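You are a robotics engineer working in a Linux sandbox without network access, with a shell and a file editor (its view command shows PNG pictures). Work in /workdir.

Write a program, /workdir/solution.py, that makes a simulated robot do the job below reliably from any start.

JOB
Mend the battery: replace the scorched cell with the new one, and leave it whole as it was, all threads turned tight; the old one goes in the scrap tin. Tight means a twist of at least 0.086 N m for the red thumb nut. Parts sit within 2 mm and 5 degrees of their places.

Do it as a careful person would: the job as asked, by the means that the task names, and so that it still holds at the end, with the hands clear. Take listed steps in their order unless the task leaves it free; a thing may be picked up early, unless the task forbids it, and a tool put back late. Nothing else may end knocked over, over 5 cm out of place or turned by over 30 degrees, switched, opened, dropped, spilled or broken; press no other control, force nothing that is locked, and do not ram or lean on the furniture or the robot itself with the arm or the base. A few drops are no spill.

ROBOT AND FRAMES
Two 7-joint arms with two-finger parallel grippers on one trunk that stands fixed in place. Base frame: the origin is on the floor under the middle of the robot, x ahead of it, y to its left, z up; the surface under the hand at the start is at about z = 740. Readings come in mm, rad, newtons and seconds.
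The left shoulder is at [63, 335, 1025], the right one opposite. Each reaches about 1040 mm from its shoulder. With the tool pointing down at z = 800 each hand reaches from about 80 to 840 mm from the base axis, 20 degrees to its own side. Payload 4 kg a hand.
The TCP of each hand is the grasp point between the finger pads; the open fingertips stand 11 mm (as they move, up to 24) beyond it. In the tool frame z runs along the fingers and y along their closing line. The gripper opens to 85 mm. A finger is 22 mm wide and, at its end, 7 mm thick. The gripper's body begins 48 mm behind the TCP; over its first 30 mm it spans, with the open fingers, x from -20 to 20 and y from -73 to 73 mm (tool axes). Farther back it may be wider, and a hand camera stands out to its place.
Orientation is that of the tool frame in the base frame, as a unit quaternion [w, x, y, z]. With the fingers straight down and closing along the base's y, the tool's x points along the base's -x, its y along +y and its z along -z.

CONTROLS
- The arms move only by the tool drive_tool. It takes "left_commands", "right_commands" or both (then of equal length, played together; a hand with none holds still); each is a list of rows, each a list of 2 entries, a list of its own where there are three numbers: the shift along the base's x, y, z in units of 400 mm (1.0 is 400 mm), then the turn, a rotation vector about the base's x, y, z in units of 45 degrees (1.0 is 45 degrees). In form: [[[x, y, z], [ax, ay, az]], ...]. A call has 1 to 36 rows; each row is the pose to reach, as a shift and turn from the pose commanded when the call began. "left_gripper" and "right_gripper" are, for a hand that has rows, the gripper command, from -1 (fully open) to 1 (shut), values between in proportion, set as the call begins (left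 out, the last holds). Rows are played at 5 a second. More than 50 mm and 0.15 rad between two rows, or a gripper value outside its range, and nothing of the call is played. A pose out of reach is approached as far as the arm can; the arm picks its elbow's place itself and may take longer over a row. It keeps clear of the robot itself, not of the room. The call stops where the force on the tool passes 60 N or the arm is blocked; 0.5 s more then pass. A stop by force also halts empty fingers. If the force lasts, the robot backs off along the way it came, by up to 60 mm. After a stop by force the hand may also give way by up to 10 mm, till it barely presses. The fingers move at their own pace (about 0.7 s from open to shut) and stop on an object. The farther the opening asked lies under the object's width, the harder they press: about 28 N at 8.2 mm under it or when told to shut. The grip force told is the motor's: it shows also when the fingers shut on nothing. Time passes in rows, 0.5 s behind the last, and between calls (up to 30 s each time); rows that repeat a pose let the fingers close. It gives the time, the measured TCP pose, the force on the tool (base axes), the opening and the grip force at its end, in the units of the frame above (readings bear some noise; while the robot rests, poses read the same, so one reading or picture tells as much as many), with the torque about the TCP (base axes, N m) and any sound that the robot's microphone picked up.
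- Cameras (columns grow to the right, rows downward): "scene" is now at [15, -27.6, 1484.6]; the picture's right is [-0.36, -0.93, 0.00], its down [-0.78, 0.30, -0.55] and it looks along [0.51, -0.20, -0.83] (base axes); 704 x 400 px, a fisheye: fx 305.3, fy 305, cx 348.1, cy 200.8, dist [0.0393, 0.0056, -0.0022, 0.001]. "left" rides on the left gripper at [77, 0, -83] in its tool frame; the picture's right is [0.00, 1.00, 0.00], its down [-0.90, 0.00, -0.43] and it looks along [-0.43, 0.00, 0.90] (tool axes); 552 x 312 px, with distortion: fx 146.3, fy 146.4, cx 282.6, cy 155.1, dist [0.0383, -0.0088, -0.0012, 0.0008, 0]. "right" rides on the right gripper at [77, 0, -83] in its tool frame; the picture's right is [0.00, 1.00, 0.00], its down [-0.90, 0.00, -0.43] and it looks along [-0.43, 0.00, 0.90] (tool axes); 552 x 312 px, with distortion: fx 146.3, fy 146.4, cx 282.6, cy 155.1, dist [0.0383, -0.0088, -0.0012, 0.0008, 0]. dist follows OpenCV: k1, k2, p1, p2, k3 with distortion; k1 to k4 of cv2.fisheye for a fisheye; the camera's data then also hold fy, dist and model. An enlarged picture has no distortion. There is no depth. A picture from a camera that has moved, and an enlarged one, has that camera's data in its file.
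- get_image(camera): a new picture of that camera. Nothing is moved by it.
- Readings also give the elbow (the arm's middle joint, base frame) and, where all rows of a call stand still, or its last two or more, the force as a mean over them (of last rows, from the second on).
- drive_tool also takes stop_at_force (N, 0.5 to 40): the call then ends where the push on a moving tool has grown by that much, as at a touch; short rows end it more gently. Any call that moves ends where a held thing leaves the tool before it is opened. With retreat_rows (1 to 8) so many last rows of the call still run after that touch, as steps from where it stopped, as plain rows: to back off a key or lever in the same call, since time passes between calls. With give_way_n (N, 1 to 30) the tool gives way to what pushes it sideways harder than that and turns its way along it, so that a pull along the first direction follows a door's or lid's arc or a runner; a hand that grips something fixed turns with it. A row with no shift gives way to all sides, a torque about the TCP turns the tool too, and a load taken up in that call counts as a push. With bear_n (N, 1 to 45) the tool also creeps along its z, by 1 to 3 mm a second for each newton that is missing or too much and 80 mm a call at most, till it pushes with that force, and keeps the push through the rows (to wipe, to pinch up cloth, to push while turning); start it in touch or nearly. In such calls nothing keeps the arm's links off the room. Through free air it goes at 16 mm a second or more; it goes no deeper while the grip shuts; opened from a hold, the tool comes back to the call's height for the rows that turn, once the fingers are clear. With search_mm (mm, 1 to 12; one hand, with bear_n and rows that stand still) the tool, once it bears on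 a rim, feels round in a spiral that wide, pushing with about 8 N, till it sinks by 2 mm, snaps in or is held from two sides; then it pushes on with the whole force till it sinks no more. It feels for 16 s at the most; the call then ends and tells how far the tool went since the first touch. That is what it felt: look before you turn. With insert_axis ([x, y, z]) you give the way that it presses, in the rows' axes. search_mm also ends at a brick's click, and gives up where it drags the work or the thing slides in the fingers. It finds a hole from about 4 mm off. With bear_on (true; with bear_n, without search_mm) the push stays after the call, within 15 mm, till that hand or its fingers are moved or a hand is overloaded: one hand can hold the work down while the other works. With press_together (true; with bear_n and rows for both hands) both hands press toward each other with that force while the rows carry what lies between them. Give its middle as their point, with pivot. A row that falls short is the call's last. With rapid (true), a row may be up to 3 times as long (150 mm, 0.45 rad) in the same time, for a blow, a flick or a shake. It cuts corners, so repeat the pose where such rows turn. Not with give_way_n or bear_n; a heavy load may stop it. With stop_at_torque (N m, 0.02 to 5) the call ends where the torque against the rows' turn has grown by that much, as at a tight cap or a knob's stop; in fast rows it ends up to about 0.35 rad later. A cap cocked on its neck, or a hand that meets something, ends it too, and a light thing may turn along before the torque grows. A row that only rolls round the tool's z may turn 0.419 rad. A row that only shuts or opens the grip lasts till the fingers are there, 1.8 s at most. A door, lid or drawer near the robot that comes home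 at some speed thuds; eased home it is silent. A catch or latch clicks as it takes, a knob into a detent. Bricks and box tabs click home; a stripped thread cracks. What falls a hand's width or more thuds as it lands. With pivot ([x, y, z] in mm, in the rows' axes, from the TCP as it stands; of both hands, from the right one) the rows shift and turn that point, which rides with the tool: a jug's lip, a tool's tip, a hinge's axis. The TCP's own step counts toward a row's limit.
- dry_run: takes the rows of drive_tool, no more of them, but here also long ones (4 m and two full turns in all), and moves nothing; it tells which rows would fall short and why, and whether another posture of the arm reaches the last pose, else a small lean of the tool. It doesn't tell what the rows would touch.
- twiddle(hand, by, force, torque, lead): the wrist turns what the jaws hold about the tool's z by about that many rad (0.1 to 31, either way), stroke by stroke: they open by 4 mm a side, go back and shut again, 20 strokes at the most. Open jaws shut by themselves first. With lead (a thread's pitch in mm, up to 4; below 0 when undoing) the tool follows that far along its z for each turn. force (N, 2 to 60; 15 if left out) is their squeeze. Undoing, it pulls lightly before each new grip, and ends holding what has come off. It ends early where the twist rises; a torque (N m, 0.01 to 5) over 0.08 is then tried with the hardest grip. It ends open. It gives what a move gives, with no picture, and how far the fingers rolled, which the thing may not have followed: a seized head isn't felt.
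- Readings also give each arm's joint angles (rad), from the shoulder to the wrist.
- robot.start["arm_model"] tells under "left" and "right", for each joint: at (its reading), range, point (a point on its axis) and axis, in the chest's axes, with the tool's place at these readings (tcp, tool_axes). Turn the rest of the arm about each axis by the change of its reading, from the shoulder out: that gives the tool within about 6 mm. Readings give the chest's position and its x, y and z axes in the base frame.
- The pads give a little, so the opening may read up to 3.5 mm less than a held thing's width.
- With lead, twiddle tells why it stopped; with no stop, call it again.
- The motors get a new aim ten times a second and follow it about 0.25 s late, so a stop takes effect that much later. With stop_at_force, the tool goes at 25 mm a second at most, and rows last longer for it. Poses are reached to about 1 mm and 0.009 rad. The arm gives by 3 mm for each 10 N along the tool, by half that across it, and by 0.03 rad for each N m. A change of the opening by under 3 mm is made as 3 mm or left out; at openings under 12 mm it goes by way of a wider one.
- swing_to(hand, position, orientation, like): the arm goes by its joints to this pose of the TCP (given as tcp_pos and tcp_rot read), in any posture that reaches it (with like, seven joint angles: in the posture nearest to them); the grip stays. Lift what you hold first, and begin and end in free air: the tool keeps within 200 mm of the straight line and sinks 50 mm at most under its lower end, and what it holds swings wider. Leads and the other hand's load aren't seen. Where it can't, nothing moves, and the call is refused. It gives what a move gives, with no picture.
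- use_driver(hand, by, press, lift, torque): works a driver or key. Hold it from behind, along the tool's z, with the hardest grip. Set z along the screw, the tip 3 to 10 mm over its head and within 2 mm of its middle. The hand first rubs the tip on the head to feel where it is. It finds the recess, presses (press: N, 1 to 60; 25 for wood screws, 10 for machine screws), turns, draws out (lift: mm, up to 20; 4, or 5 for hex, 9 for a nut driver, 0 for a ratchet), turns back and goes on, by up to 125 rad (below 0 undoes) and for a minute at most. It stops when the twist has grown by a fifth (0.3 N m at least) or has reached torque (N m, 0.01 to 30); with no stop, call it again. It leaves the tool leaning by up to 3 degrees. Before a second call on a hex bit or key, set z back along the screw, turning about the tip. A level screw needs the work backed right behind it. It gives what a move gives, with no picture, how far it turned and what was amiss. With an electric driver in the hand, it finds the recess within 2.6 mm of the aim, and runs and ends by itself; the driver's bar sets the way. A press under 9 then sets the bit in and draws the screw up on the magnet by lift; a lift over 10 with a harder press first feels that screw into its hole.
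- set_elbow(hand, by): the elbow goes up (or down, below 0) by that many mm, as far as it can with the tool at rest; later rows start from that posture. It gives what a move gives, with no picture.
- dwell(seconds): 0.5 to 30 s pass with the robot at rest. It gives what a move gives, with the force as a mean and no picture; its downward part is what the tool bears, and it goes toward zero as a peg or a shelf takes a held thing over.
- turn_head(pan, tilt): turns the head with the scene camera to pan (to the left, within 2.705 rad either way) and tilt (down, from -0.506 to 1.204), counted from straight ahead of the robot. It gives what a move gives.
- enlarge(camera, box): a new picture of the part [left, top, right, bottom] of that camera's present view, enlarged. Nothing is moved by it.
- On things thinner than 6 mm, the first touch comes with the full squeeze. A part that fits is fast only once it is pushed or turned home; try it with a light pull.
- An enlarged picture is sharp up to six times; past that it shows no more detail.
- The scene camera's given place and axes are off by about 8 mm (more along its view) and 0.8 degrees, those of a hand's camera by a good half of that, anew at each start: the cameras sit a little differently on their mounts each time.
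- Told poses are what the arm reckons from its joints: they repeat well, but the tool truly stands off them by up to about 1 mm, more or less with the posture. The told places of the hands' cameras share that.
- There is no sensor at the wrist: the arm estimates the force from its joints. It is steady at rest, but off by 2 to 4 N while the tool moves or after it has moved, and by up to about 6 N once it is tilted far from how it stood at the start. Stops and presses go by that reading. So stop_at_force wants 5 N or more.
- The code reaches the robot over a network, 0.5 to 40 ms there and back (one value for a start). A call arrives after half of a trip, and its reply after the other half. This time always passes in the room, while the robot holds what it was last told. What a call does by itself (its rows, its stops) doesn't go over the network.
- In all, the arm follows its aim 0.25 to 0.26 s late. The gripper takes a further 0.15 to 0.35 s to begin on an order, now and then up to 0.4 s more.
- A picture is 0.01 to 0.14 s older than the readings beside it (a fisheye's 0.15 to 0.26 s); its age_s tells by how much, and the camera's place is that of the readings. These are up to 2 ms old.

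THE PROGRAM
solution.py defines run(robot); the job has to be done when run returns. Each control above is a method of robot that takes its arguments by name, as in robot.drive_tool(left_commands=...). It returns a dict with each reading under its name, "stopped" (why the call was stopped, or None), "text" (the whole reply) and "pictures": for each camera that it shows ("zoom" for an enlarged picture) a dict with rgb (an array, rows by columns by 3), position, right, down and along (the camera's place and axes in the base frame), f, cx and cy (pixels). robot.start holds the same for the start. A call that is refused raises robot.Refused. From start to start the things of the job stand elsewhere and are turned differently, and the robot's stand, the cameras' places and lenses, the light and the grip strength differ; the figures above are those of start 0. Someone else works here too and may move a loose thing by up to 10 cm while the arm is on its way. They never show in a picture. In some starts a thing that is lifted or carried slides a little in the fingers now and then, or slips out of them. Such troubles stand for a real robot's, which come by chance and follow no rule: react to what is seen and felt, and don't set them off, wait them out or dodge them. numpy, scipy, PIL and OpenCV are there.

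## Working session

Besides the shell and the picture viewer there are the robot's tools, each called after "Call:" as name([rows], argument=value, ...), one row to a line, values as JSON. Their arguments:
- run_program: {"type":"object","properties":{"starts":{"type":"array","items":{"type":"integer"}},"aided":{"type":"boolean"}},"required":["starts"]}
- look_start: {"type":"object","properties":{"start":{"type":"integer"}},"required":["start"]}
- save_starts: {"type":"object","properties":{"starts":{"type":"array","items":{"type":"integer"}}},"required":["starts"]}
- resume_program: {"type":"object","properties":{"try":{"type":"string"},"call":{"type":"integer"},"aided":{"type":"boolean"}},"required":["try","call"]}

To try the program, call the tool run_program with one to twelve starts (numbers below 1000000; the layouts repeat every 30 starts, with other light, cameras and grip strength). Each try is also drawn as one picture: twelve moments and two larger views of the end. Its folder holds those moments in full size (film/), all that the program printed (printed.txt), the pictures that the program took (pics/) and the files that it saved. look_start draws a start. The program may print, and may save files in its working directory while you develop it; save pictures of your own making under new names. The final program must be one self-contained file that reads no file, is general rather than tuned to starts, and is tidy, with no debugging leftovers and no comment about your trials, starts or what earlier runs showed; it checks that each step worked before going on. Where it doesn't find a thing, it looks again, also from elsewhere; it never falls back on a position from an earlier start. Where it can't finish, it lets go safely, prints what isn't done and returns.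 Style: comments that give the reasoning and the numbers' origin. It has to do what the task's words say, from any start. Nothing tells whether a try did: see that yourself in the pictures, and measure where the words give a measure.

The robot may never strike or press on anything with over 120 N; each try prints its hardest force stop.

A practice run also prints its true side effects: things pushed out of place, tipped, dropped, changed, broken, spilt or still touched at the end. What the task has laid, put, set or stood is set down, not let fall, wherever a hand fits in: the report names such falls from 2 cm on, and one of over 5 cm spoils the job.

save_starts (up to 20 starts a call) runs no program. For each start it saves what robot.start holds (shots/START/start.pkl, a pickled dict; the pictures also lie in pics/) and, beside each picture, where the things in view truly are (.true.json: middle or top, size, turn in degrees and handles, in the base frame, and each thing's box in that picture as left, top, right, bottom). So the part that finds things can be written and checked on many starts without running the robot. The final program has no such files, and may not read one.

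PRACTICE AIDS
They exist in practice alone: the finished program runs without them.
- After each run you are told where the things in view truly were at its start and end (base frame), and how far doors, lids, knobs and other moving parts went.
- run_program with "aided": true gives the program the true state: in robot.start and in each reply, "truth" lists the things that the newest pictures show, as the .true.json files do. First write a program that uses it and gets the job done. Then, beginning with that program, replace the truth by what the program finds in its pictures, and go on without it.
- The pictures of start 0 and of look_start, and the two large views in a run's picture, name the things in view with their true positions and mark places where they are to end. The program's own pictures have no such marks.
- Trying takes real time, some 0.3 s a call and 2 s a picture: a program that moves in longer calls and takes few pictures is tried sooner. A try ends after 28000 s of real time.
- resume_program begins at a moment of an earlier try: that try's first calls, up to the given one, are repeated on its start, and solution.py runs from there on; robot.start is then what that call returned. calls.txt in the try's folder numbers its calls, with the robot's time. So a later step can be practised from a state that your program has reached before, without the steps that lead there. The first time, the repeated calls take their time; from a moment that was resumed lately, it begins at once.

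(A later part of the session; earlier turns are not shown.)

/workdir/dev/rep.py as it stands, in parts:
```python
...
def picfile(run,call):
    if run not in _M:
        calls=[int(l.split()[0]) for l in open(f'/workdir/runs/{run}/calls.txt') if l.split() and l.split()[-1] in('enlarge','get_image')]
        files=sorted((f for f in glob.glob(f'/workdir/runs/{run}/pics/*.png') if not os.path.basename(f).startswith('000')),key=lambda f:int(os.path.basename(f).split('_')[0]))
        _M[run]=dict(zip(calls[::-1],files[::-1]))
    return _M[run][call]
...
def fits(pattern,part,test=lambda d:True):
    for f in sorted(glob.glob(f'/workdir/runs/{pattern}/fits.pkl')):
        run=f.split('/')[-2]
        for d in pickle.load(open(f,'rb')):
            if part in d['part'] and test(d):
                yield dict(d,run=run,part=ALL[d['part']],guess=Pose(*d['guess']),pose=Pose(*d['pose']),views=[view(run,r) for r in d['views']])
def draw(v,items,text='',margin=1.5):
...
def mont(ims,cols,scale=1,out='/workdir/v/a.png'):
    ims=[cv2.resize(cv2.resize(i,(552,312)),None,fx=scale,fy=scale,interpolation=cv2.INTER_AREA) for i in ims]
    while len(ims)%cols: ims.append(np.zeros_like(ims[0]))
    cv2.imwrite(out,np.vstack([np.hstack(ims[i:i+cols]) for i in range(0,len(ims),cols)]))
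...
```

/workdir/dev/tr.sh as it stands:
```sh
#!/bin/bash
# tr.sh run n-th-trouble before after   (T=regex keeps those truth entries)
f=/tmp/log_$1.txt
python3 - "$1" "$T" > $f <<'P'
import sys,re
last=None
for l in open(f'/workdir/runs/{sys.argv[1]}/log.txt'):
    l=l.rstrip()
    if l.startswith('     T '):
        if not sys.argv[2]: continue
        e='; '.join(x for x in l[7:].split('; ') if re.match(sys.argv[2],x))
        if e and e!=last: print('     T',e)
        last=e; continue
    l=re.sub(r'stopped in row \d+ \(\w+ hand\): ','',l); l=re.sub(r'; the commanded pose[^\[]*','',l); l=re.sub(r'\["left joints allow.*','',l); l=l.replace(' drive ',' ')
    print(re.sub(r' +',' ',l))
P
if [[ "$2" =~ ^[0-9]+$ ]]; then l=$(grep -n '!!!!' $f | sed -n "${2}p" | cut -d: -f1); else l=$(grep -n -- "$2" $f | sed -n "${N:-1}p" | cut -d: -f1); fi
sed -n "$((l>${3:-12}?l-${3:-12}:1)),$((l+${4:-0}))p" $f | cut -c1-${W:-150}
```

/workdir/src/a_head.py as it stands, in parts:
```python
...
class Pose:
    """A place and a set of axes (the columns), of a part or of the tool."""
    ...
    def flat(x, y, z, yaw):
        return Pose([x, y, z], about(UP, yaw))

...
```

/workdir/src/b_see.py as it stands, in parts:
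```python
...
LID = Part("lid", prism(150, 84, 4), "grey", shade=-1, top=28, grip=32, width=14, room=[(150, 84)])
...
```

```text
truly, at the start (base frame, mm): battery case middle [450.0, -403.0, 772.0], turned -56.0 degrees; battery case lid middle [450.0, -403.0, 797.0], turned -56.0 degrees; cell middle [693.0, -316.0, 749.0], turned 27.0 degrees; red thumb nut middle [415.0, -352.0, 793.0], turned -56.0 degrees; red thumb nut middle [484.0, -455.0, 793.0], turned -56.0 degrees; scrap tin top [594.0, -453.0, 754.0], turned -95.0 degrees; label middle [525.0, -190.0, 816.0], turned -90.0 degrees; label feeder middle [586.0, -190.0, 777.0], turned -90.0 degrees; mailer right back ear middle [512.0, -60.0, 741.0], turned to 0.0 degrees (shut 90.0, open 0.0); mailer right lid wing middle [600.0, -50.0, 741.0], turned to 0.0 degrees (shut 90.0, open 0.0); mailer back wall middle [513.0, 50.0, 741.0], turned to -0.0 degrees (shut 90.0, open 0.0); mailer right outer wall middle [425.0, -70.0, 741.0], turned to -0.0 degrees (shut 90.0, open 0.0); mailer lid middle [599.0, 50.0, 741.0], turned to -0.0 degrees (shut 90.0, open 0.0); mailer right wall top middle [425.0, -105.0, 741.0], turned to 0.0 degrees (shut 90.0, open 0.0); mailer right inner wall middle [425.0, -139.0, 741.0], turned to 0.0 degrees (shut 90.0, open 0.0); mailer middle [425.0, 50.0, 741.0], turned -90.0 degrees
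truly, at the end (base frame, mm): battery case middle [467.0, -391.0, 772.0], turned -56.0 degrees; battery case lid middle [468.0, -391.0, 797.0], turned -56.0 degrees; cell middle [467.0, -391.0, 765.0], turned -56.0 degrees; red thumb nut middle [432.0, -340.0, 793.0], turned -101.0 degrees; red thumb nut middle [502.0, -442.0, 793.0], turned 167.0 degrees; scorched cell middle [595.0, -453.0, 763.0], turned 175.0 degrees; scrap tin top [595.0, -453.0, 754.0], turned -95.0 degrees; green kit board middle [477.0, -458.0, 748.0], turned -93.0 degrees; scrap tin middle [595.0, -453.0, 761.0], turned -95.0 degrees; mailer front wall middle [337.0, 50.0, 741.0], turned to 0.0 degrees (shut 90.0, open 0.0); mailer left front ear middle [338.0, 160.0, 741.0], turned to -0.0 degrees (shut 90.0, open 0.0); mailer middle [425.0, 50.0, 741.0], turned -90.0 degrees; mailer left outer wall middle [425.0, 170.0, 741.0], turned to -0.0 degrees (shut 90.0, open 0.0); mailer left wall top middle [425.0, 205.0, 741.0], turned to 0.0 degrees (shut 90.0, open 0.0); label middle [525.0, -190.0, 816.0], turned -90.0 degrees; mailer back wall middle [513.0, 50.0, 741.0], turned to -0.0 degrees (shut 90.0, open 0.0)
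truly, parts that move: mailer right back ear turns from 90 (shut) to 0 (open) degrees: 0 at the start, 0 to 0 on the way, 0 at the end; mailer right lid wing turns from 90 (shut) to 0 (open) degrees: 0 at the start, 0 to 0 on the way, 0 at the end; mailer back wall turns from 90 (shut) to 0 (open) degrees: -0 at the start, -0 to -0 on the way, -0 at the end; mailer right outer wall turns from 90 (shut) to 0 (open) degrees: -0 at the start, -0 to -0 on the way, -0 at the end; mailer lid turns from 90 (shut) to 0 (open) degrees: -0 at the start, -0 to -0 on the way, -0 at the end; mailer right wall top turns from 90 (shut) to 0 (open) degrees: 0 at the start, 0 to 0 on the way, 0 at the end; mailer right inner wall turns from 90 (shut) to 0 (open) degrees: 0 at the start, 0 to 0 on the way, 0 at the end; mailer front wall turns from 90 (shut) to 0 (open) degrees: 0 at the start, 0 to 0 on the way, 0 at the end
The battery is mended.

start 86: the program ran to its end; ended at 1148 s after 558 calls; force stops 0; side effects: none; picture: runs/030_start86/film.png
truly, at the start (base frame, mm): battery case middle [397.0, -331.0, 772.0], turned -86.0 degrees; battery case lid middle [397.0, -331.0, 797.0], turned -86.0 degrees; cell middle [495.0, -364.0, 759.0], turned 79.0 degrees; red thumb nut middle [392.0, -270.0, 793.0], turned -86.0 degrees; red thumb nut middle [402.0, -393.0, 793.0], turned -86.0 degrees; scrap tin top [465.0, -514.0, 754.0], turned -115.0 degrees; label middle [475.0, -140.0, 816.0], turned -90.0 degrees; label feeder middle [536.0, -140.0, 777.0], turned -90.0 degrees; mailer right back ear middle [462.0, -10.0, 741.0], turned to 0.0 degrees (shut 90.0, open 0.0); mailer right wall top middle [375.0, -55.0, 741.0], turned to 0.0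 degrees (shut 90.0, open 0.0); mailer right inner wall middle [375.0, -89.0, 741.0], turned to 0.0 degrees (shut 90.0, open 0.0); mailer right outer wall middle [375.0, -20.0, 741.0], turned to -0.0 degrees (shut 90.0, open 0.0); microcontroller middle [375.0, -162.0, 748.0], turned -4.0 degrees; mailer right lid wing middle [550.0, 0.0, 741.0], turned to 0.0 degrees (shut 90.0, open 0.0); scrap tin middle [465.0, -514.0, 761.0], turned -115.0 degrees; mailer back wall middle [463.0, 100.0, 741.0], turned to -0.0 degrees (shut 90.0, open 0.0)
truly, at the end (base frame, mm): battery case middle [393.0, -329.0, 772.0], turned -81.0 degrees; battery case lid middle [394.0, -329.0, 797.0], turned -82.0 degrees; cell middle [393.0, -329.0, 765.0], turned -82.0 degrees; red thumb nut middle [384.0, -267.0, 793.0], turned -170.0 degrees; red thumb nut middle [403.0, -390.0, 793.0], turned -161.0 degrees; scorched cell middle [462.0, -513.0, 763.0], turned 156.0 degrees; scrap tin top [462.0, -512.0, 754.0], turned -114.0 degrees; green kit board middle [433.0, -410.0, 748.0], turned -93.0 degrees; scrap tin middle [462.0, -512.0, 761.0], turned -114.0 degrees; mailer middle [375.0, 100.0, 741.0], turned -90.0 degrees; mailer front wall middle [287.0, 100.0, 741.0], turned to 0.0 degrees (shut 90.0, open 0.0); mailer back wall middle [463.0, 100.0, 741.0], turned to -0.0 degrees (shut 90.0, open 0.0); mailer right outer wall middle [375.0, -20.0, 741.0], turned to -0.0 degrees (shut 90.0, open 0.0); mailer left outer wall middle [375.0, 220.0, 741.0], turned to -0.0 degrees (shut 90.0, open 0.0); label middle [475.0, -140.0, 816.0], turned -90.0 degrees; mailer right front ear middle [288.0, -10.0, 741.0], turned to -0.0 degrees (shut 90.0, open 0.0)
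truly, parts that move: mailer right back ear turns from 90 (shut) to 0 (open) degrees: 0 at the start, 0 to 0 on the way, 0 at the end; mailer right wall top turns from 90 (shut) to 0 (open) degrees: 0 at the start, 0 to 0 on the way, 0 at the end; mailer right inner wall turns from 90 (shut) to 0 (open) degrees: 0 at the start, 0 to 0 on the way, 0 at the end; mailer right outer wall turns from 90 (shut) to 0 (open) degrees: -0 at the start, -0 to -0 on the way, -0 at the end; mailer right lid wing turns from 90 (shut) to 0 (open) degrees: 0 at the start, 0 to 0 on the way, 0 at the end; mailer back wall turns from 90 (shut) to 0 (open) degrees: -0 at the start, -0 to -0 on the way, -0 at the end; mailer front wall turns from 90 (shut) to 0 (open) degrees: 0 at the start, 0 to 0 on the way, 0 at the end; mailer left outer wall turns from 90 (shut) to 0 (open) degrees: -0 at the start, -0 to -0 on the way, -0 at the end
The battery is mended.

start 87: the program ran to its end; ended at 1161 s after 571 calls; force stops 0; side effects: none; picture: runs/030_start87/film.png
truly, at the start (base frame, mm): battery case middle [435.0, -463.0, 772.0], turned -105.0 degrees; battery case lid middle [435.0, -463.0, 797.0], turned -105.0 degrees; cell middle [678.0, -443.0, 749.0], turned -172.0 degrees; red thumb nut middle [451.0, -403.0, 793.0], turned -105.0 degrees; red thumb nut middle [419.0, -522.0, 793.0], turned -105.0 degrees; scrap tin top [464.0, -643.0, 754.0], turned 151.0 degrees; scrap tin middle [464.0, -643.0, 761.0], turned 151.0 degrees; green kit board middle [498.0, -537.0, 748.0], turned -94.0 degrees; mailer front wall middle [387.0, 0.0, 741.0], turned to 0.0 degrees (shut 90.0, open 0.0); mailer middle [475.0, 0.0, 741.0], turned -90.0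 degrees; mailer right front ear middle [388.0, -110.0, 741.0], turned to -0.0 degrees (shut 90.0, open 0.0); mailer left front ear middle [388.0, 110.0, 741.0], turned to -0.0 degrees (shut 90.0, open 0.0); mailer right outer wall middle [475.0, -120.0, 741.0], turned to -0.0 degrees (shut 90.0, open 0.0); mailer left outer wall middle [475.0, 120.0, 741.0], turned to -0.0 degrees (shut 90.0, open 0.0); microcontroller middle [475.0, -262.0, 748.0], turned -4.0 degrees; label middle [575.0, -240.0, 816.0], turned -90.0 degrees
truly, at the end (base frame, mm): battery case middle [441.0, -446.0, 772.0], turned -108.0 degrees; battery case lid middle [441.0, -446.0, 797.0], turned -108.0 degrees; cell middle [441.0, -446.0, 765.0], turned -108.0 degrees; red thumb nut middle [460.0, -387.0, 793.0], turned 132.0 degrees; red thumb nut middle [422.0, -505.0, 793.0], turned 151.0 degrees; scorched cell middle [465.0, -641.0, 763.0], turned -119.0 degrees; scrap tin top [465.0, -642.0, 754.0], turned 150.0 degrees; green kit board middle [498.0, -537.0, 748.0], turned -94.0 degrees; scrap tin middle [465.0, -642.0, 761.0], turned 150.0 degrees; mailer left front ear middle [388.0, 110.0, 741.0], turned to -0.0 degrees (shut 90.0, open 0.0); mailer front wall middle [387.0, 0.0, 741.0], turned to 0.0 degrees (shut 90.0, open 0.0); mailer left outer wall middle [475.0, 120.0, 741.0], turned to -0.0 degrees (shut 90.0, open 0.0); mailer left wall top middle [475.0, 155.0, 741.0], turned to 0.0 degrees (shut 90.0, open 0.0); mailer left inner wall middle [475.0, 189.0, 741.0], turned to 0.0 degrees (shut 90.0, open 0.0); mailer middle [475.0, 0.0, 741.0], turned -90.0 degrees; label middle [575.0, -240.0, 816.0], turned -90.0 degrees
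truly, parts that move: mailer front wall turns from 90 (shut) to 0 (open) degrees: 0 at the start, 0 to 0 on the way, 0 at the end; mailer right front ear turns from 90 (shut) to 0 (open) degrees: -0 at the start, -0 to -0 on the way, -0 at the end; mailer left front ear turns from 90 (shut) to 0 (open) degrees: -0 at the start, -0 to -0 on the way, -0 at the end; mailer right outer wall turns from 90 (shut) to 0 (open) degrees: -0 at the start, -0 to -0 on the way, -0 at the end; mailer left outer wall turns from 90 (shut) to 0 (open) degrees: -0 at the start, -0 to -0 on the way, -0 at the end; mailer left wall top turns from 90 (shut) to 0 (open) degrees: 0 at the start, 0 to 0 on the way, 0 at the end; mailer left inner wall turns from 90 (shut) to 0 (open) degrees: 0 at the start, 0 to 0 on the way, 0 at the end; mailer left back ear turns from 90 (shut) to 0 (open) degrees: 0 at the start, 0 to 0 on the way, 0 at the end
The battery is mended.
```

```bash
cd /workdir; T='case|lid|nut' W=190 dev/tr.sh 030_start71 1 48 14
```

```text
 463 872s r 427.6 -520.4 856.4 y-168.7 t0.2 w32.5 F [ 0.6 0.6 -1.3] j7 36 ey -436
==== 11 screw on the right nut attempt 0 call 463 t 872.2
 > start_nut right nut
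 > find right nut
 464 876s r 356.7 -620.3 855.3 y56.3 t0.3 w40.5 F [ 1. 2.5 -0.2] j7 -57 ey -415
 fit right nut [465] 356.0 -620.6 750.0 y-124.2 t0.0 d [0.5 0. 0. ] q0.64
 < find 356.0 -620.6 750.0 y-124.2 t0.0
 > pick right nut 356.0 -620.6 750.0 y-124.2 t0.0
 466 877s r 356.0 -620.8 856.5 y55.8 t0.3 w34.5 F [1. 2.2 0.3] j7 -57 ey -416
 467 881s r 355.1 -620.2 785.9 y55.8 t0.1 w34.5 F [0.5 1.8 0.6] j7 -52 ey -450 g9.0
 468 883s r 356.9 -620.3 775.6 y55.8 t0.5 w34.5 F [0.2 0.6 0.6] j7 -51 ey -453 g9.0
 fit right nut [469] 356.2 -620.6 750.0 y-124.2 t0.0 d [-0.1 0.1 0. ] q0.88
     T case 433 -582 772 y-85 t0; lid 432 -582 797 y-85 t0; nut 428 -521 793 y146 t0; nut 356 -621 759 y69 t1
 470 884s r 356.9 -620.3 775.6 y55.8 t0.5 w21.2 F [0.1 0.6 0.6] j7 -51 ey -453
     T case 433 -582 772 y-85 t0; lid 432 -582 797 y-85 t0; nut 428 -521 793 y146 t0; nut 356 -621 783 y69 t0
 471 887s r 356.5 -620.8 799.5 y55.8 t0.4 w21.2 F [0.5 1.2 0.4] j7 -53 ey -440
     T case 433 -582 772 y-85 t0; lid 432 -582 797 y-85 t0; nut 428 -521 793 y146 t0; nut 356 -621 839 y69 t0
 472 888s r 356.6 -620.7 855.8 y55.8 t0.5 w21.2 F [ 1.3 0.9 -0.7] j7 -58 ey -413
 PROBE right nut 0.88 True [-0.1 0.1 0. ]
 > find case
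     T case 433 -582 772 y-85 t0; lid 432 -582 797 y-85 t0; nut 428 -521 793 y146 t0; nut 440 -582 840 y69 t1
 473 890s r 440.1 -581.6 856.5 y55.5 t0.1 w21.2 F [-0.7 -0.3 1. ] j7 -69 ey -386
 fit lid [474] 433.1 -582.7 783.0 y-85.3 t0.0 d [-0. -6.9 0. ] q1.00
 < find 433.1 -582.7 750.0 y-85.3 t0.0
     T case 433 -582 772 y-85 t0; lid 432 -582 797 y-85 t0; nut 428 -521 793 y146 t0; nut 438 -644 839 y-162 t1
 475 894s r 437.9 -644.7 855.5 y-175.4 t0.3 w21.2 F [ 0.7 1.9 -0.3] j7 43 ey -498
 > check_grasp
 fit right nut [476] 438.5 -644.7 832.0 y4.6 t0.6 d [ 0. -0.2 2.1] q1.00
 grasp [ 0.6 0.2 23.5] [ 0.1 -0.5 -0. ]
     T case 433 -582 772 y-85 t0; lid 432 -582 797 y-85 t0; nut 428 -521 793 y146 t0; nut 438 -645 839 y-162 t1
 fit stud [477] 438.6 -644.5 794.0 y-0.0 t0.0 d [ 0.4 -0. 0. ] q1.00
 > lower 438.6 -644.5 791.9 y4.6 t0.0
 478 895s r 438.1 -644.5 856.0 y-175.5 t0.6 w21.2 F [1.8 1.5 0.3] j7 43 ey -496
     T case 433 -582 772 y-85 t0; lid 432 -582 797 y-85 t0; nut 428 -521 793 y146 t0; nut 438 -644 809 y-162 t1
 479 897s r 437.4 -643.9 825.6 y-175.5 t0.6 w21.2 F [0.8 0.2 0.5] j7 43 ey -506 g9.0
     T case 433 -582 772 y-85 t0; lid 432 -582 797 y-85 t0; nut 428 -521 793 y146 t0; nut 438 -645 805 y-161 t0
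 480 898s r 438.4 -644.5 822.4 y-175.0 t0.2 w21.2 F [1. 2.2 0.8] j7 44 ey -509 g9.0
     T case 433 -582 772 y-85 t0; lid 432 -582 797 y-85 t0; nut 428 -521 793 y146 t0; nut 438 -644 803 y-162 t0
 481 899s r 437.6 -644.0 819.5 y-175.5 t0.8 w21.2 F [ 0.9 -0.1 0.7] j7 44 ey -510 g9.0
     T case 432 -583 772 y-86 t0; lid 432 -583 797 y-86 t0; nut 428 -521 793 y146 t0; nut 437 -644 798 y-162 t0
 482 901s r 437.3 -644.2 815.1 y-175.5 t0.7 w21.2 F [1.2 0.9 1.8] j7 44 ey -512 g9.0 STOP force
 483 902s r 437.4 -644.2 815.1 y-175.5 t0.6 w21.2 F [1.5 0.3 2.2] j7 44 ey -512 g9.0 STOP force
 < lower -0.315175176543562
 off [-0.3 0.2 -0.3]
     T case 434 -584 772 y-87 t0; lid 433 -584 797 y-87 t0; nut 431 -522 793 y144 t0; nut 436 -646 798 y19 t0
 484 906s r 437.2 -645.2 814.1 y4.5 t0.1 w21.2 F [ 1.5 -0.5 3.4] j7 -102 ey -403
 > thread_holds right nut
 fit lid [485] 427.9 -581.4 783.0 y-82.1 t0.0 d [-1.8 -5.3 0. ] q0.38
!!!! TROUBLE 485 thread_holds the case has moved
     T case 434 -584 811 y-88 t2; lid 433 -583 837 y-88 t2; nut 431 -521 831 y144 t2; nut 436 -645 839 y19 t2
 486 907s r 437.3 -644.7 855.7 y4.6 t0.4 w21.2 F [ 1.4 1.2 -3.7] j7 -104 ey -391
 > parking right nut 0.6 0.2 23.5 y180.0 t0.5
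 < parking 486.0 -478.0 750.0 y-130.1 t0.0
 > put_down 486.0 -478.0 750.0 y-130.1 t0.0
 > lower 486.0 -478.0 750.0 y-130.1 t0.0
     T case 443 -434 812 y-46 t1; lid 443 -434 837 y-46 t1; nut 400 -389 832 y-174 t1; nut 486 -478 839 y64 t1
 487 910s r 486.8 -477.3 856.1 y49.8 t0.6 w21.2 F [ 0.7 -1. -3.5] j7 -86 ey -310
     T case 443 -435 772 y-46 t0; lid 443 -435 797 y-46 t0; nut 400 -391 793 y-174 t0; nut 487 -479 798 y64 t0
 488 913s r 487.4 -478.5 814.3 y49.7 t0.7 w21.2 F [ 1.1 0.3 -1.1] j7 -83 ey -316 g9.0 STOP force
     T case 443 -435 772 y-46 t0; lid 443 -435 797 y-46 t0; nut 400 -391 793 y-174 t0; nut 486 -479 798 y64 t0
 489 914s r 487.3 -478.5 814.2 y49.7 t0.7 w21.2 F [ 1.4 0.1 -1.4] j7 -83 ey -316 g9.0 STOP force
 > check_grasp
 fit right nut [490] 487.1 -479.4 791.4 y-130.3 t0.3 d [0. 0.7 0.8] q0.98
```

```bash
cd /workdir; T='bar|case' W=170 dev/tr.sh 030_start78 1 12 16; echo; echo =====; T='nut|case' W=170 dev/tr.sh 030_start85 1 10 42
```

```text
 341 586s r 439.1 -501.8 856.4 y-169.1 t0.4 w26.9 F [-0.4 -1.8 -0.5] j7 31 ey -433
==== 8 put on the clamp bar attempt 0 call 341 t 586.4
 > find clamp bar
 342 590s r 364.9 -518.3 856.0 y85.7 t0.3 w40.0 F [ 0.6 -1.2 1.2] j7 -48 ey -378
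 fit clamp bar [343] 363.7 -517.2 750.0 y-94.2 t0.0 d [-1. -1. 0.] q1.00
 < find 363.7 -517.2 750.0 y-94.2 t0.0
 > pick clamp bar 363.7 -517.2 750.0 y-94.2 t0.0
 344 591s r 364.3 -517.5 856.2 y85.7 t0.2 w26.9 F [ 1.1 -1.1 1.5] j7 -48 ey -378
     T case 452 -499 772 y-79 t0; bar 378 -573 754 y-97 t0
 345 594s r 363.1 -516.9 785.3 y85.7 t0.3 w26.9 F [ 1.1 -0.9 1.8] j7 -42 ey -412 g9.0
 346 596s r 364.8 -517.0 781.5 y86.0 t0.6 w26.9 F [ 0.1 -0.1 1.2] j7 -41 ey -415 g9.0 STOP force
 347 597s r 364.9 -517.1 781.4 y86.1 t0.6 w26.9 F [1.2 0.3 1.8] j7 -41 ey -417 g9.0 STOP force
!!!! TROUBLE 347 pick something is in the fingers' way
 348 598s r 365.0 -517.2 781.4 y86.1 t0.6 w26.9 F [1.3 0.2 1.7] j7 -41 ey -416
 349 600s r 364.6 -517.2 855.7 y86.1 t0.6 w26.9 F [-0.8 -1.6 -0.2] j7 -47 ey -379
==== 8 put on the clamp bar attempt 1 call 349 t 599.6
 > find clamp bar
 350 600s r 364.7 -517.4 856.0 y85.5 t0.3 w40.0 F [ 0. -0.5 1.1] j7 -48 ey -377
 fit clamp bar [351] 363.7 -517.2 750.0 y-94.2 t0.0 d [0. 0. 0.] q0.00
 > survey
 352 603s r 440.2 -383.3 1020.1 y90.2 t0.3 w85.1 F [-0.6 -1.3 -1. ] j7 -76 ey -322
 354 604s r 441.3 -524.0 1019.8 y90.2 t0.3 w85.1 F [ 0. -0.4 -0.1] j7 -54 ey -355
 fit board [353, 355] 481.1 -483.7 750.0 y-2.9 t0.0 d [ 0.9 -1.3 0. ] q0.78
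 356 607s r 378.2 -574.1 855.9 y85.1 t0.1 w40.5 F [ 0. -0.8 1.7] j7 -41 ey -403
 fit clamp bar [357] 378.2 -572.9 750.0 y-97.6 t0.0 d [-1.2 0.1 0. ] q1.00
 < find 378.2 -572.9 750.0 y-97.6 t0.0
 > pick clamp bar 378.2 -572.9 750.0 y-97.6 t0.0
 358 608s r 378.2 -572.2 856.3 y82.5 t0.4 w27.1 F [ 0.1 -0.7 0.7] j7 -43 ey -401
 359 612s r 377.7 -573.6 785.9 y82.5 t0.0 w27.1 F [-0.4 -1.2 1.1] j7 -38 ey -434 g9.0

=====
 > find right nut
 468 883s r 457.0 -367.8 856.3 y88.2 t0.3 w40.9 F [-0.6 -1.4 -0.9] j7 -71 ey -301
 fit right nut [469] 454.3 -368.6 750.0 y-92.2 t0.0 d [ 0.7 -2.2 0. ] q0.56
 < find 454.3 -368.6 750.0 y-92.2 t0.0
 > pick right nut 454.3 -368.6 750.0 y-92.2 t0.0
 470 884s r 453.9 -368.6 855.3 y87.7 t0.4 w34.8 F [ 0.4 -1.2 -0.3] j7 -72 ey -298
     T case 389 -442 772 y-65 t0; nut 363 -386 793 y166 t0; nut 551 -380 756 y96 t0
 471 888s r 453.9 -368.5 785.9 y87.7 t0.2 w34.4 F [-0.5 0.4 0.4] j7 -67 ey -306 g9.0
 472 890s r 454.5 -368.8 775.6 y87.7 t0.2 w34.4 F [ 0. -0.8 0.6] j7 -66 ey -308 g9.0
 fit right nut [473] 454.3 -368.6 750.0 y-92.2 t0.0 d [0. 0. 0.] q0.00
!!!! TROUBLE 473 pick the right nut is no longer where it was seen
 474 890s r 454.7 -368.8 775.8 y87.7 t0.2 w34.4 F [ 0. -0.7 0.5] j7 -66 ey -308
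 475 892s r 454.8 -368.9 856.4 y87.7 t0.3 w34.4 F [ 0.9 0. -1.1] j7 -71 ey -300
==== 11 screw on the right nut attempt 1 call 475 t 891.8
 > start_nut right nut
 > find right nut
 476 893s r 454.3 -368.0 855.3 y87.7 t0.3 w40.9 F [ 0.2 -0.4 -0.9] j7 -71 ey -299
 fit right nut [477] 454.3 -368.6 750.0 y-92.2 t0.0 d [0. 0. 0.] q0.00
 > survey
 478 895s r 384.1 -307.3 1020.4 y90.0 t0.2 w84.7 F [ 0.4 -0.3 -0.1] j7 -91 ey -321
 480 897s r 385.7 -447.6 1019.9 y90.0 t0.3 w84.7 F [0. 0. 0.8] j7 -65 ey -327
 fit board [479, 481] 423.1 -407.5 750.0 y0.9 t0.0 d [-1.1 -1.7 0. ] q0.59
 482 900s r 637.5 -489.1 855.6 y0.2 t0.0 w40.5 F [-0.6 0.2 1.2] j7 -141 ey -309
 fit right nut [483] 660.0 -509.8 750.0 y180.0 t0.0 d [8. 7.8 0. ] q0.43
 fit right nut [483] 665.7 -508.7 740.0 y180.0 t0.0 d [-5.7 -1.2 0. ] q0.40
 484 902s r 664.5 -509.3 857.4 y-0.2 t0.3 w40.5 F [-1.8 0.9 3.2] j7 -144 ey -333
 fit right nut [485] 683.7 -519.1 740.0 y180.0 t0.0 d [-18. 10.4 0. ] q0.36
 486 902s r 652.3 -505.4 855.1 y0.2 t0.3 w40.5 F [ 0.1 0.5 -0.3] j7 -142 ey -325
 fit right nut [487] 689.3 -519.5 740.0 y180.0 t0.0 d [-5.6 0.4 0. ] q0.41
 < find 689.3 -519.5 740.0 y180.0 t0.0
 > pick right nut 689.3 -519.5 740.0 y-180.0 t0.0
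 488 905s r 422.6 -406.9 855.5 y0.2 t0.2 w34.4 F [-0.4 -1.2 0.9] j7 -135 ey -253
 489 906s r 423.4 -408.1 856.8 y0.1 t0.3 w34.4 F [ 0.5 -0.8 0.2] j7 -135 ey -253
 490 916s r 646.7 -500.5 855.5 y-0.2 t0.3 w34.4 F [-0.9 -0.7 0.2] j7 -142 ey -319 g9.0
 491 919s r 689.1 -519.6 856.8 y-0.1 t0.3 w34.4 F [-2.8 -0.5 3. ] j7 -147 ey -352 g9.0
 492 920s r 688.6 -519.5 855.1 y-0.2 t0.4 w34.4 F [-1.8 -1.3 2.1] j7 -146 ey -353
 493 921s r 689.9 -518.4 841.9 y0.1 t0.2 w34.4 F [-0.6 0.3 0.3] j7 -146 ey -351 g9.0 STOP force
 494 924s r 689.4 -519.5 798.3 y0.2 t0.2 w34.4 F [ 0.2 -0.1 0.5] j7 -144 ey -352 g9.0 STOP force
 495 925s r 688.2 -520.5 795.6 y-0.1 t0.1 w34.4 F [-2.1 -0.9 0.7] j7 -144 ey -350 g9.0 STOP force
 496 926s r 688.2 -520.4 795.6 y-0.1 t0.0 w34.4 F [-1.7 -1.1 -0.5] j7 -144 ey -350 g9.0 STOP force
!!!! TROUBLE 496 pick something is in the fingers' way
 497 927s r 688.6 -520.1 795.9 y-0.0 t0.1 w34.4 F [-2.2 -0.7 0.1] j7 -145 ey -350
 498 928s r 689.2 -519.5 855.5 y-0.1 t0.2 w34.4 F [-0.3 0.2 -0.2] j7 -146 ey -352
==== 11 screw on the right nut attempt 2 call 498 t 928.3
 > start_nut right nut
 > find right nut
 499 931s r 422.9 -407.7 855.8 y-0.1 t0.2 w40.5 F [ 0.3 -0.4 0.9] j7 -136 ey -257
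 500 932s r 423.2 -407.9 855.7 y-0.1 t0.2 w40.5 F [ 0.3 -0.6 0.9] j7 -136 ey -257
 501 934s r 656.5 -505.2 856.0 y-0.1 t0.3 w40.5 F [-0.5 -0.4 0.1] j7 -143 ey -328
 fit right nut [502] 689.3 -519.5 740.0 y180.0 t0.0 d [0. 0. 0.] q0.00
 > survey
 503 937s r 462.7 -307.3 1020.6 y90.0 t0.2 w85.1 F [-1. -1.3 0.4] j7 -85 ey -289
 505 939s r 463.6 -448.1 1020.0 y90.1 t0.3 w85.1 F [ 0. -0.1 0.1] j7 -63 ey -320
```

```bash
cd /workdir; cat > /tmp/a.py <<'EOF'
exec(open('/workdir/dev/rep.py').read())
F1=list(fits('030_start71','lid',lambda d:d['views'][0][0]==485))
d=F1[0]; v=d['views'][0]
ims=[draw(v,[(LID,d['guess'])],'guess'),draw(v,[(LID,d['pose'])],'fit'),draw(v,[(LID,Pose.flat(433.3,-584,783,-87))],'true')]
F2=list(fits('030_start85','nut',lambda d:d['views'][0][0] in (469,483,487)))
ims+=[draw(d['views'][0],[(d['part'],d['pose'])],'%d q%.2f'%(d['views'][0].call,d['q'])) for d in (F2[0],F2[1],F2[-1])]
for c in (479,481):
    ims.append(cv2.imread(picfile('030_start85',c)))
mont(ims,3,0.95)
EOF
python3 /tmp/a.py
```

```text
(no output)
```

View /workdir/v/a.png

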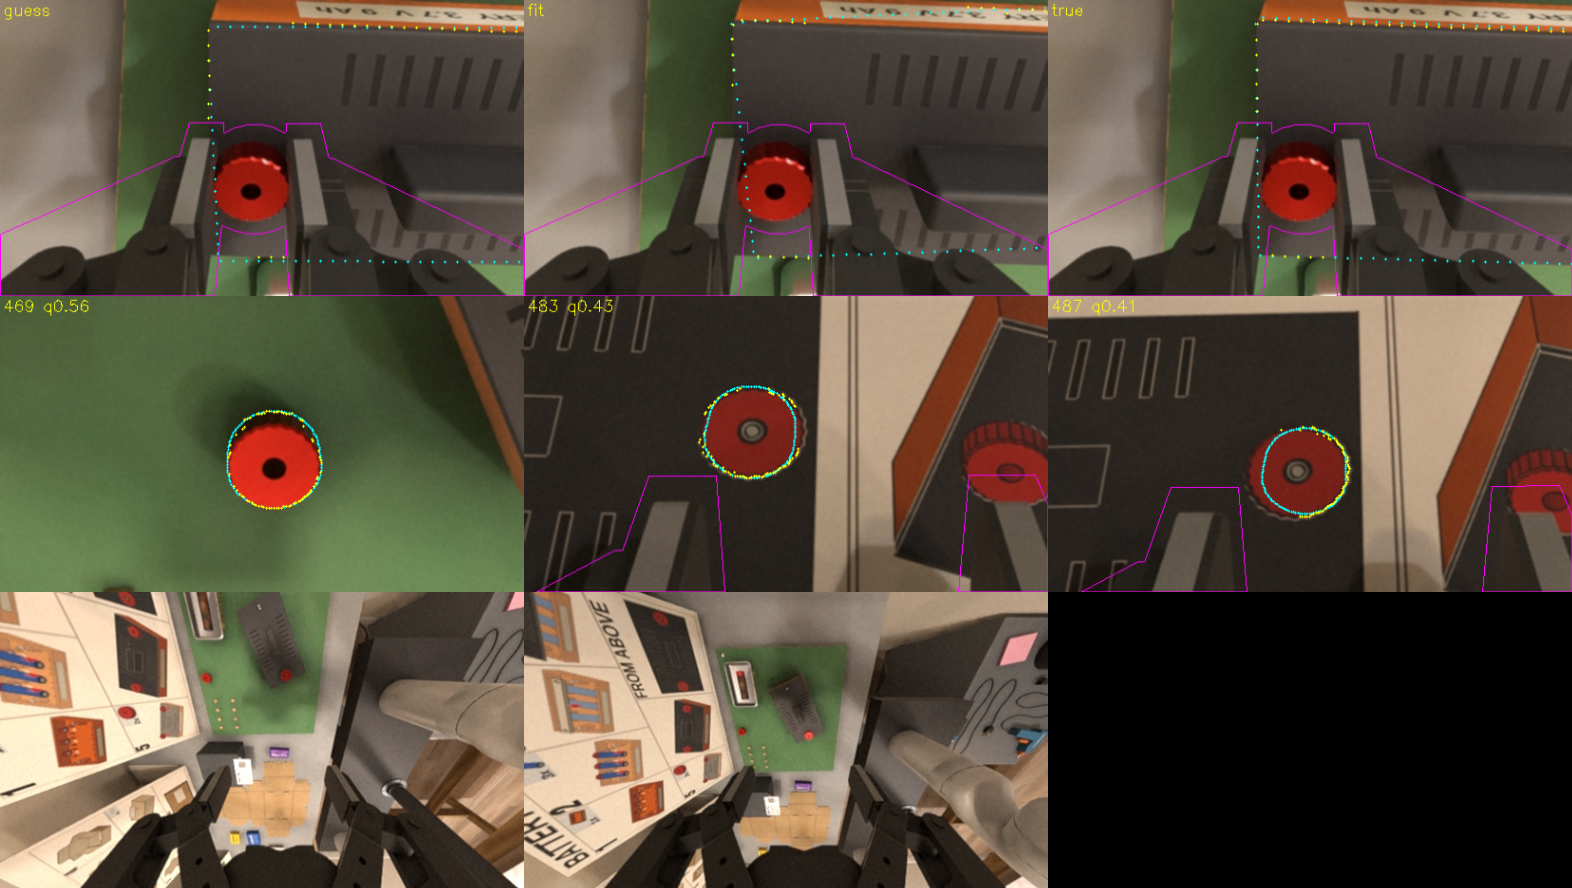

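```bash
cd /workdir; python3 - <<'EOF'
# jumps of resting things between two truth lines (someone else's moves)
import glob,re
import numpy as np
for f in sorted(glob.glob('/workdir/runs/0[23]*/log.txt')):
    last={}; board=None; hand=None; step=''
    for l in open(f):
        m=re.match(r' +fit board .*?\] (\S+) (\S+) \S+ y(\S+)',l)
        if m: board=[float(x) for x in m.groups()]
        m=re.match(r' *\d+ +\d+s r \w+ (\S+) (\S+) (\S+) .* w(\S+) F',l)
        if m: hand=[float(x) for x in m.groups()]
        if l.startswith('===='): step=l.split()[1]
        if l.startswith('     T '):
            es=[e.split() for e in l[7:].strip().split('; ') if e]
            cur={}
            for e in es: cur.setdefault(e[0],[]).append(np.array([float(x) for x in e[1:4]]+[float(e[4][1:])]))
            for n,ps in cur.items():
                if n in last and len(ps)==len(last[n]):
                    for p in ps:
                        q=min(last[n],key=lambda q:np.linalg.norm(q[:3]-p[:3]))
                        d=np.linalg.norm(p[:2]-q[:2])
                        if 15<d<115 and q[2]<775 and p[2]<775 and board and n not in('case',):
                            a=np.radians(board[2]); R=np.array([[np.cos(a),-np.sin(a)],[np.sin(a),np.cos(a)]])
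                            loc=(p[:2]-board[:2])@R
                            print(f.split('/')[-2],'step',step,n,'d%.0f'%d,'z',q[2],p[2],'dyaw %.0f'%((p[3]-q[3]+180)%360-180),'inside',(np.array([150,180])-np.abs(loc)).round())
                last[n]=ps
EOF
T='lid' W=150 dev/tr.sh 030_start64 1 6 200 | grep -vE '^ ?[0-9]+ [0-9]+s r' | head -70
```

```text
021_start7 step 9 nut d84 z 756.0 756.0 dyaw 3 inside [116.  51.]
022_start0 step 2 nut d65 z 756.0 769.0 dyaw -28 inside [46. 39.]
022_start1 step 10 nut d57 z 756.0 756.0 dyaw -3 inside [ 46. 154.]
022_start12 step 4 lid d39 z 764.0 764.0 dyaw 0 inside [ 85. 163.]
022_start14 step 5 cell d71 z 765.0 765.0 dyaw 0 inside [ 95. 115.]
022_start14 step 5 cell d71 z 765.0 765.0 dyaw 0 inside [ 95. 115.]
022_start14 step 5 cell d71 z 765.0 765.0 dyaw 0 inside [ 95. 115.]
022_start32 step 2 nut d52 z 756.0 770.0 dyaw -12 inside [ 51. 159.]
022_start9 step 2 nut d55 z 756.0 768.0 dyaw 12 inside [59. 48.]
026_start0 step 3 nut d57 z 756.0 768.0 dyaw -29 inside [43. 60.]
026_start12 step 3 nut d51 z 756.0 769.0 dyaw 5 inside [108.  48.]
026_start12 step 7 cell d42 z 759.0 759.0 dyaw 0 inside [ 27. 149.]
026_start15 step 3 nut d40 z 756.0 768.0 dyaw 36 inside [145. 142.]
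026_start15 step 7 cell d50 z 759.0 759.0 dyaw -75 inside [149.  51.]
026_start16 step 3 nut d60 z 756.0 768.0 dyaw 31 inside [34. 76.]
026_start16 step 9 lid d31 z 764.0 764.0 dyaw 1 inside [115.  62.]
026_start17 step 3 nut d54 z 756.0 769.0 dyaw -24 inside [134. 116.]
026_start17 step 11 old d78 z 763.0 763.0 dyaw 149 inside [ 71. 121.]
026_start17 step 11 tin d61 z 761.0 761.0 dyaw -31 inside [ 74. 103.]
026_start17 step 11 tin d85 z 761.0 761.0 dyaw -4 inside [ 70. 172.]
026_start17 step 11 old d85 z 763.0 763.0 dyaw 172 inside [ 75. 153.]
026_start20 step 10 nut d84 z 756.0 756.0 dyaw 47 inside [123. 132.]
026_start33 step 3 nut d51 z 756.0 768.0 dyaw -13 inside [45. 77.]
026_start43 step 7 nut d31 z 756.0 756.0 dyaw 1 inside [38. 59.]
027_start24 step 3 tin d21 z 761.0 761.0 dyaw -6 inside [122.  71.]
027_start28 step 2 tin d97 z 761.0 757.0 dyaw 46 inside [-32.  96.]
027_start29 step 2 tin d62 z 761.0 761.0 dyaw -38 inside [  3. 179.]
027_start29 step 3 nut d42 z 756.0 769.0 dyaw 32 inside [ 47. 159.]
028_start28 step 2 tin d88 z 761.0 757.0 dyaw 35 inside [-30. 111.]
028_start29 step 3 nut d53 z 756.0 768.0 dyaw -1 inside [48. 64.]
029_start11 step 3 nut d48 z 756.0 768.0 dyaw -9 inside [ 38. 130.]
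029_start2 step 3 nut d52 z 756.0 769.0 dyaw -9 inside [ 57. 160.]
029_start2 step 9 cell d37 z 765.0 765.0 dyaw 1 inside [132.  69.]
029_start28 step 3 nut d52 z 756.0 768.0 dyaw -2 inside [ 48. 153.]
029_start5 step 2 nut d97 z 756.0 756.0 dyaw 8 inside [ 75. 129.]
029_start5 step 3 nut d45 z 756.0 769.0 dyaw -22 inside [129.  99.]
029_start6 step 3 nut d51 z 756.0 768.0 dyaw -57 inside [106. 130.]
030_start62 step 3 nut d55 z 756.0 769.0 dyaw -27 inside [ 53. 159.]
030_start71 step 11 nut d23 z 764.0 768.0 dyaw 12 inside [102.  80.]
030_start71 step 11 tin d63 z 761.0 762.0 dyaw -5 inside [36. 45.]
030_start71 step 11 old d82 z 763.0 763.0 dyaw 175 inside [34. 28.]
030_start77 step 3 nut d56 z 756.0 767.0 dyaw -27 inside [140. 119.]
030_start78 step 3 nut d48 z 756.0 768.0 dyaw -3 inside [103. 136.]
030_start78 step 8 bar d58 z 754.0 754.0 dyaw -3 inside [51. 86.]
030_start85 step 3 nut d43 z 756.0 769.0 dyaw 33 inside [119. 142.]
030_start85 step 11 nut d97 z 756.0 756.0 dyaw 0 inside [ 23. 155.]
     T lid 324 -393 821 y-95 t2
 PROBE lid 0.86 True [-0.1 -0.1 0. ]
 > find case
     T lid 331 -397 764 y-97 t0
!!!! TROUBLE 419 find it slipped out of the fingers
 > note_fall
 > survey
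 fit board [421, 423] 438.2 -476.1 750.0 y-2.5 t0.0 d [-0.8 -0.9 0. ] q0.66
 > find lid
 fit lid [425] 330.7 -396.9 750.0 y-97.1 t0.0 d [-4.2 7.5 0. ] q0.74
 fit lid [425, 427] 330.4 -396.7 749.1 y-97.4 t1.0 d [-0.1 -0.3 -0.9] q0.82
 < find 330.4 -396.7 749.1 y-97.4 t1.0
 > pick lid 330.4 -396.7 749.1 y-97.4 t1.0
 fit lid [431] 330.1 -396.9 749.1 y-97.1 t1.0 d [ 0.2 -0.2 0. ] q0.83
     T lid 330 -396 764 y-97 t0
     T lid 331 -397 788 y-97 t0
     T lid 330 -397 839 y-97 t0
 PROBE lid 0.83 True [ 0.2 -0.2 0. ]
 > parking lid -0.1 0.0 32.0 y-179.9 t0.1
 < parking 430.0 -396.0 750.0 y-95.2 t0.0
 > put_down 430.0 -396.0 750.0 y-95.2 t0.0
 > lower 430.0 -396.0 750.0 y-95.2 t0.0
     T lid 430 -395 839 y-95 t1
     T lid 429 -397 777 y-95 t1
     T lid 431 -396 774 y-95 t1
     T lid 430 -395 771 y-95 t1
     T lid 430 -396 764 y-95 t0
 < lower -0.876095911082416
 off [ 0. 0.3 -0.9]
     T lid 430 -395 764 y-95 t0
==== 9 put on the lid attempt 1 call 442 t 711.6
 > find lid
 fit lid [444] 430.4 -395.6 750.0 y-95.0 t0.0 d [-0.1 0.4 0. ] q0.96
 < find 430.4 -395.6 750.0 y-95.0 t0.0
 > pick lid 430.4 -395.6 750.0 y-95.0 t0.0
 fit lid [448] 429.6 -395.8 750.0 y-95.0 t0.0 d [ 0.3 -0.8 0. ] q0.84
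     T lid 430 -395 789 y-95 t0
     T lid 430 -395 838 y-95 t0
 PROBE lid 0.84 True [ 0.3 -0.8 0. ]
 > find case
     T lid 289 -552 836 y-95 t0
 fit case [453] 399.4 -561.1 750.0 y-95.4 t0.0 d [-0.5 0.5 0. ] q0.81
 < find 399.4 -561.1 750.0 y-95.4 t0.0
     T lid 400 -561 836 y-95 t0
 > check_grasp
 fit lid [455] 399.2 -561.4 820.9 y-95.3 t0.5 d [ 0. -0.4 -3.5] q0.96
 grasp [ 0.6 0.4 35.3] [0.3 0.1 0.1]
 > lower 399.4 -561.1 783.0 y-95.4 t0.0
     T lid 399 -561 835 y-95 t0
     T lid 400 -561 818 y-95 t0
     T lid 400 -562 815 y-95 t1
     T lid 400 -561 812 y-96 t0
     T lid 400 -561 797 y-95 t0
 < lower -0.4130157358847555
 off [ 0.2 -0.5 -0.4]
==== 10 screw on the left nut attempt 0 call 463 t 739.4
 > start_nut left nut
 > find left nut
 fit left nut [465] 488.2 -568.4 750.0 y-139.2 t0.0 d [0.6 0.1 0. ] q0.68
 < find 488.2 -568.4 750.0 y-139.2 t0.0
 > pick left nut 488.2 -568.4 750.0 y-139.2 t0.0
 fit left nut [469] 487.9 -568.6 750.0 y-139.2 t0.0 d [ 0.3 -0.1 0. ] q0.73
 PROBE left nut 0.73 True [ 0.3 -0.1 0. ]
 > find case
 fit lid [474] 400.0 -561.0 783.0 y-95.4 t0.0 d [-0.2 0.6 0. ] q0.91
 < find 400.0 -561.0 750.0 y-95.4 t0.0
 > check_grasp
 fit left nut [476] 406.3 -500.0 831.4 y18.5 t0.4 d [ 0. -0.5 1.1] q0.94
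 grasp [ 0.4 0.5 24.7] [ 0.3 -0. 0. ]
 fit stud [477] 404.5 -499.5 794.0 y-0.0 t0.0 d [-1.3 -0.3 0. ] q1.00
```

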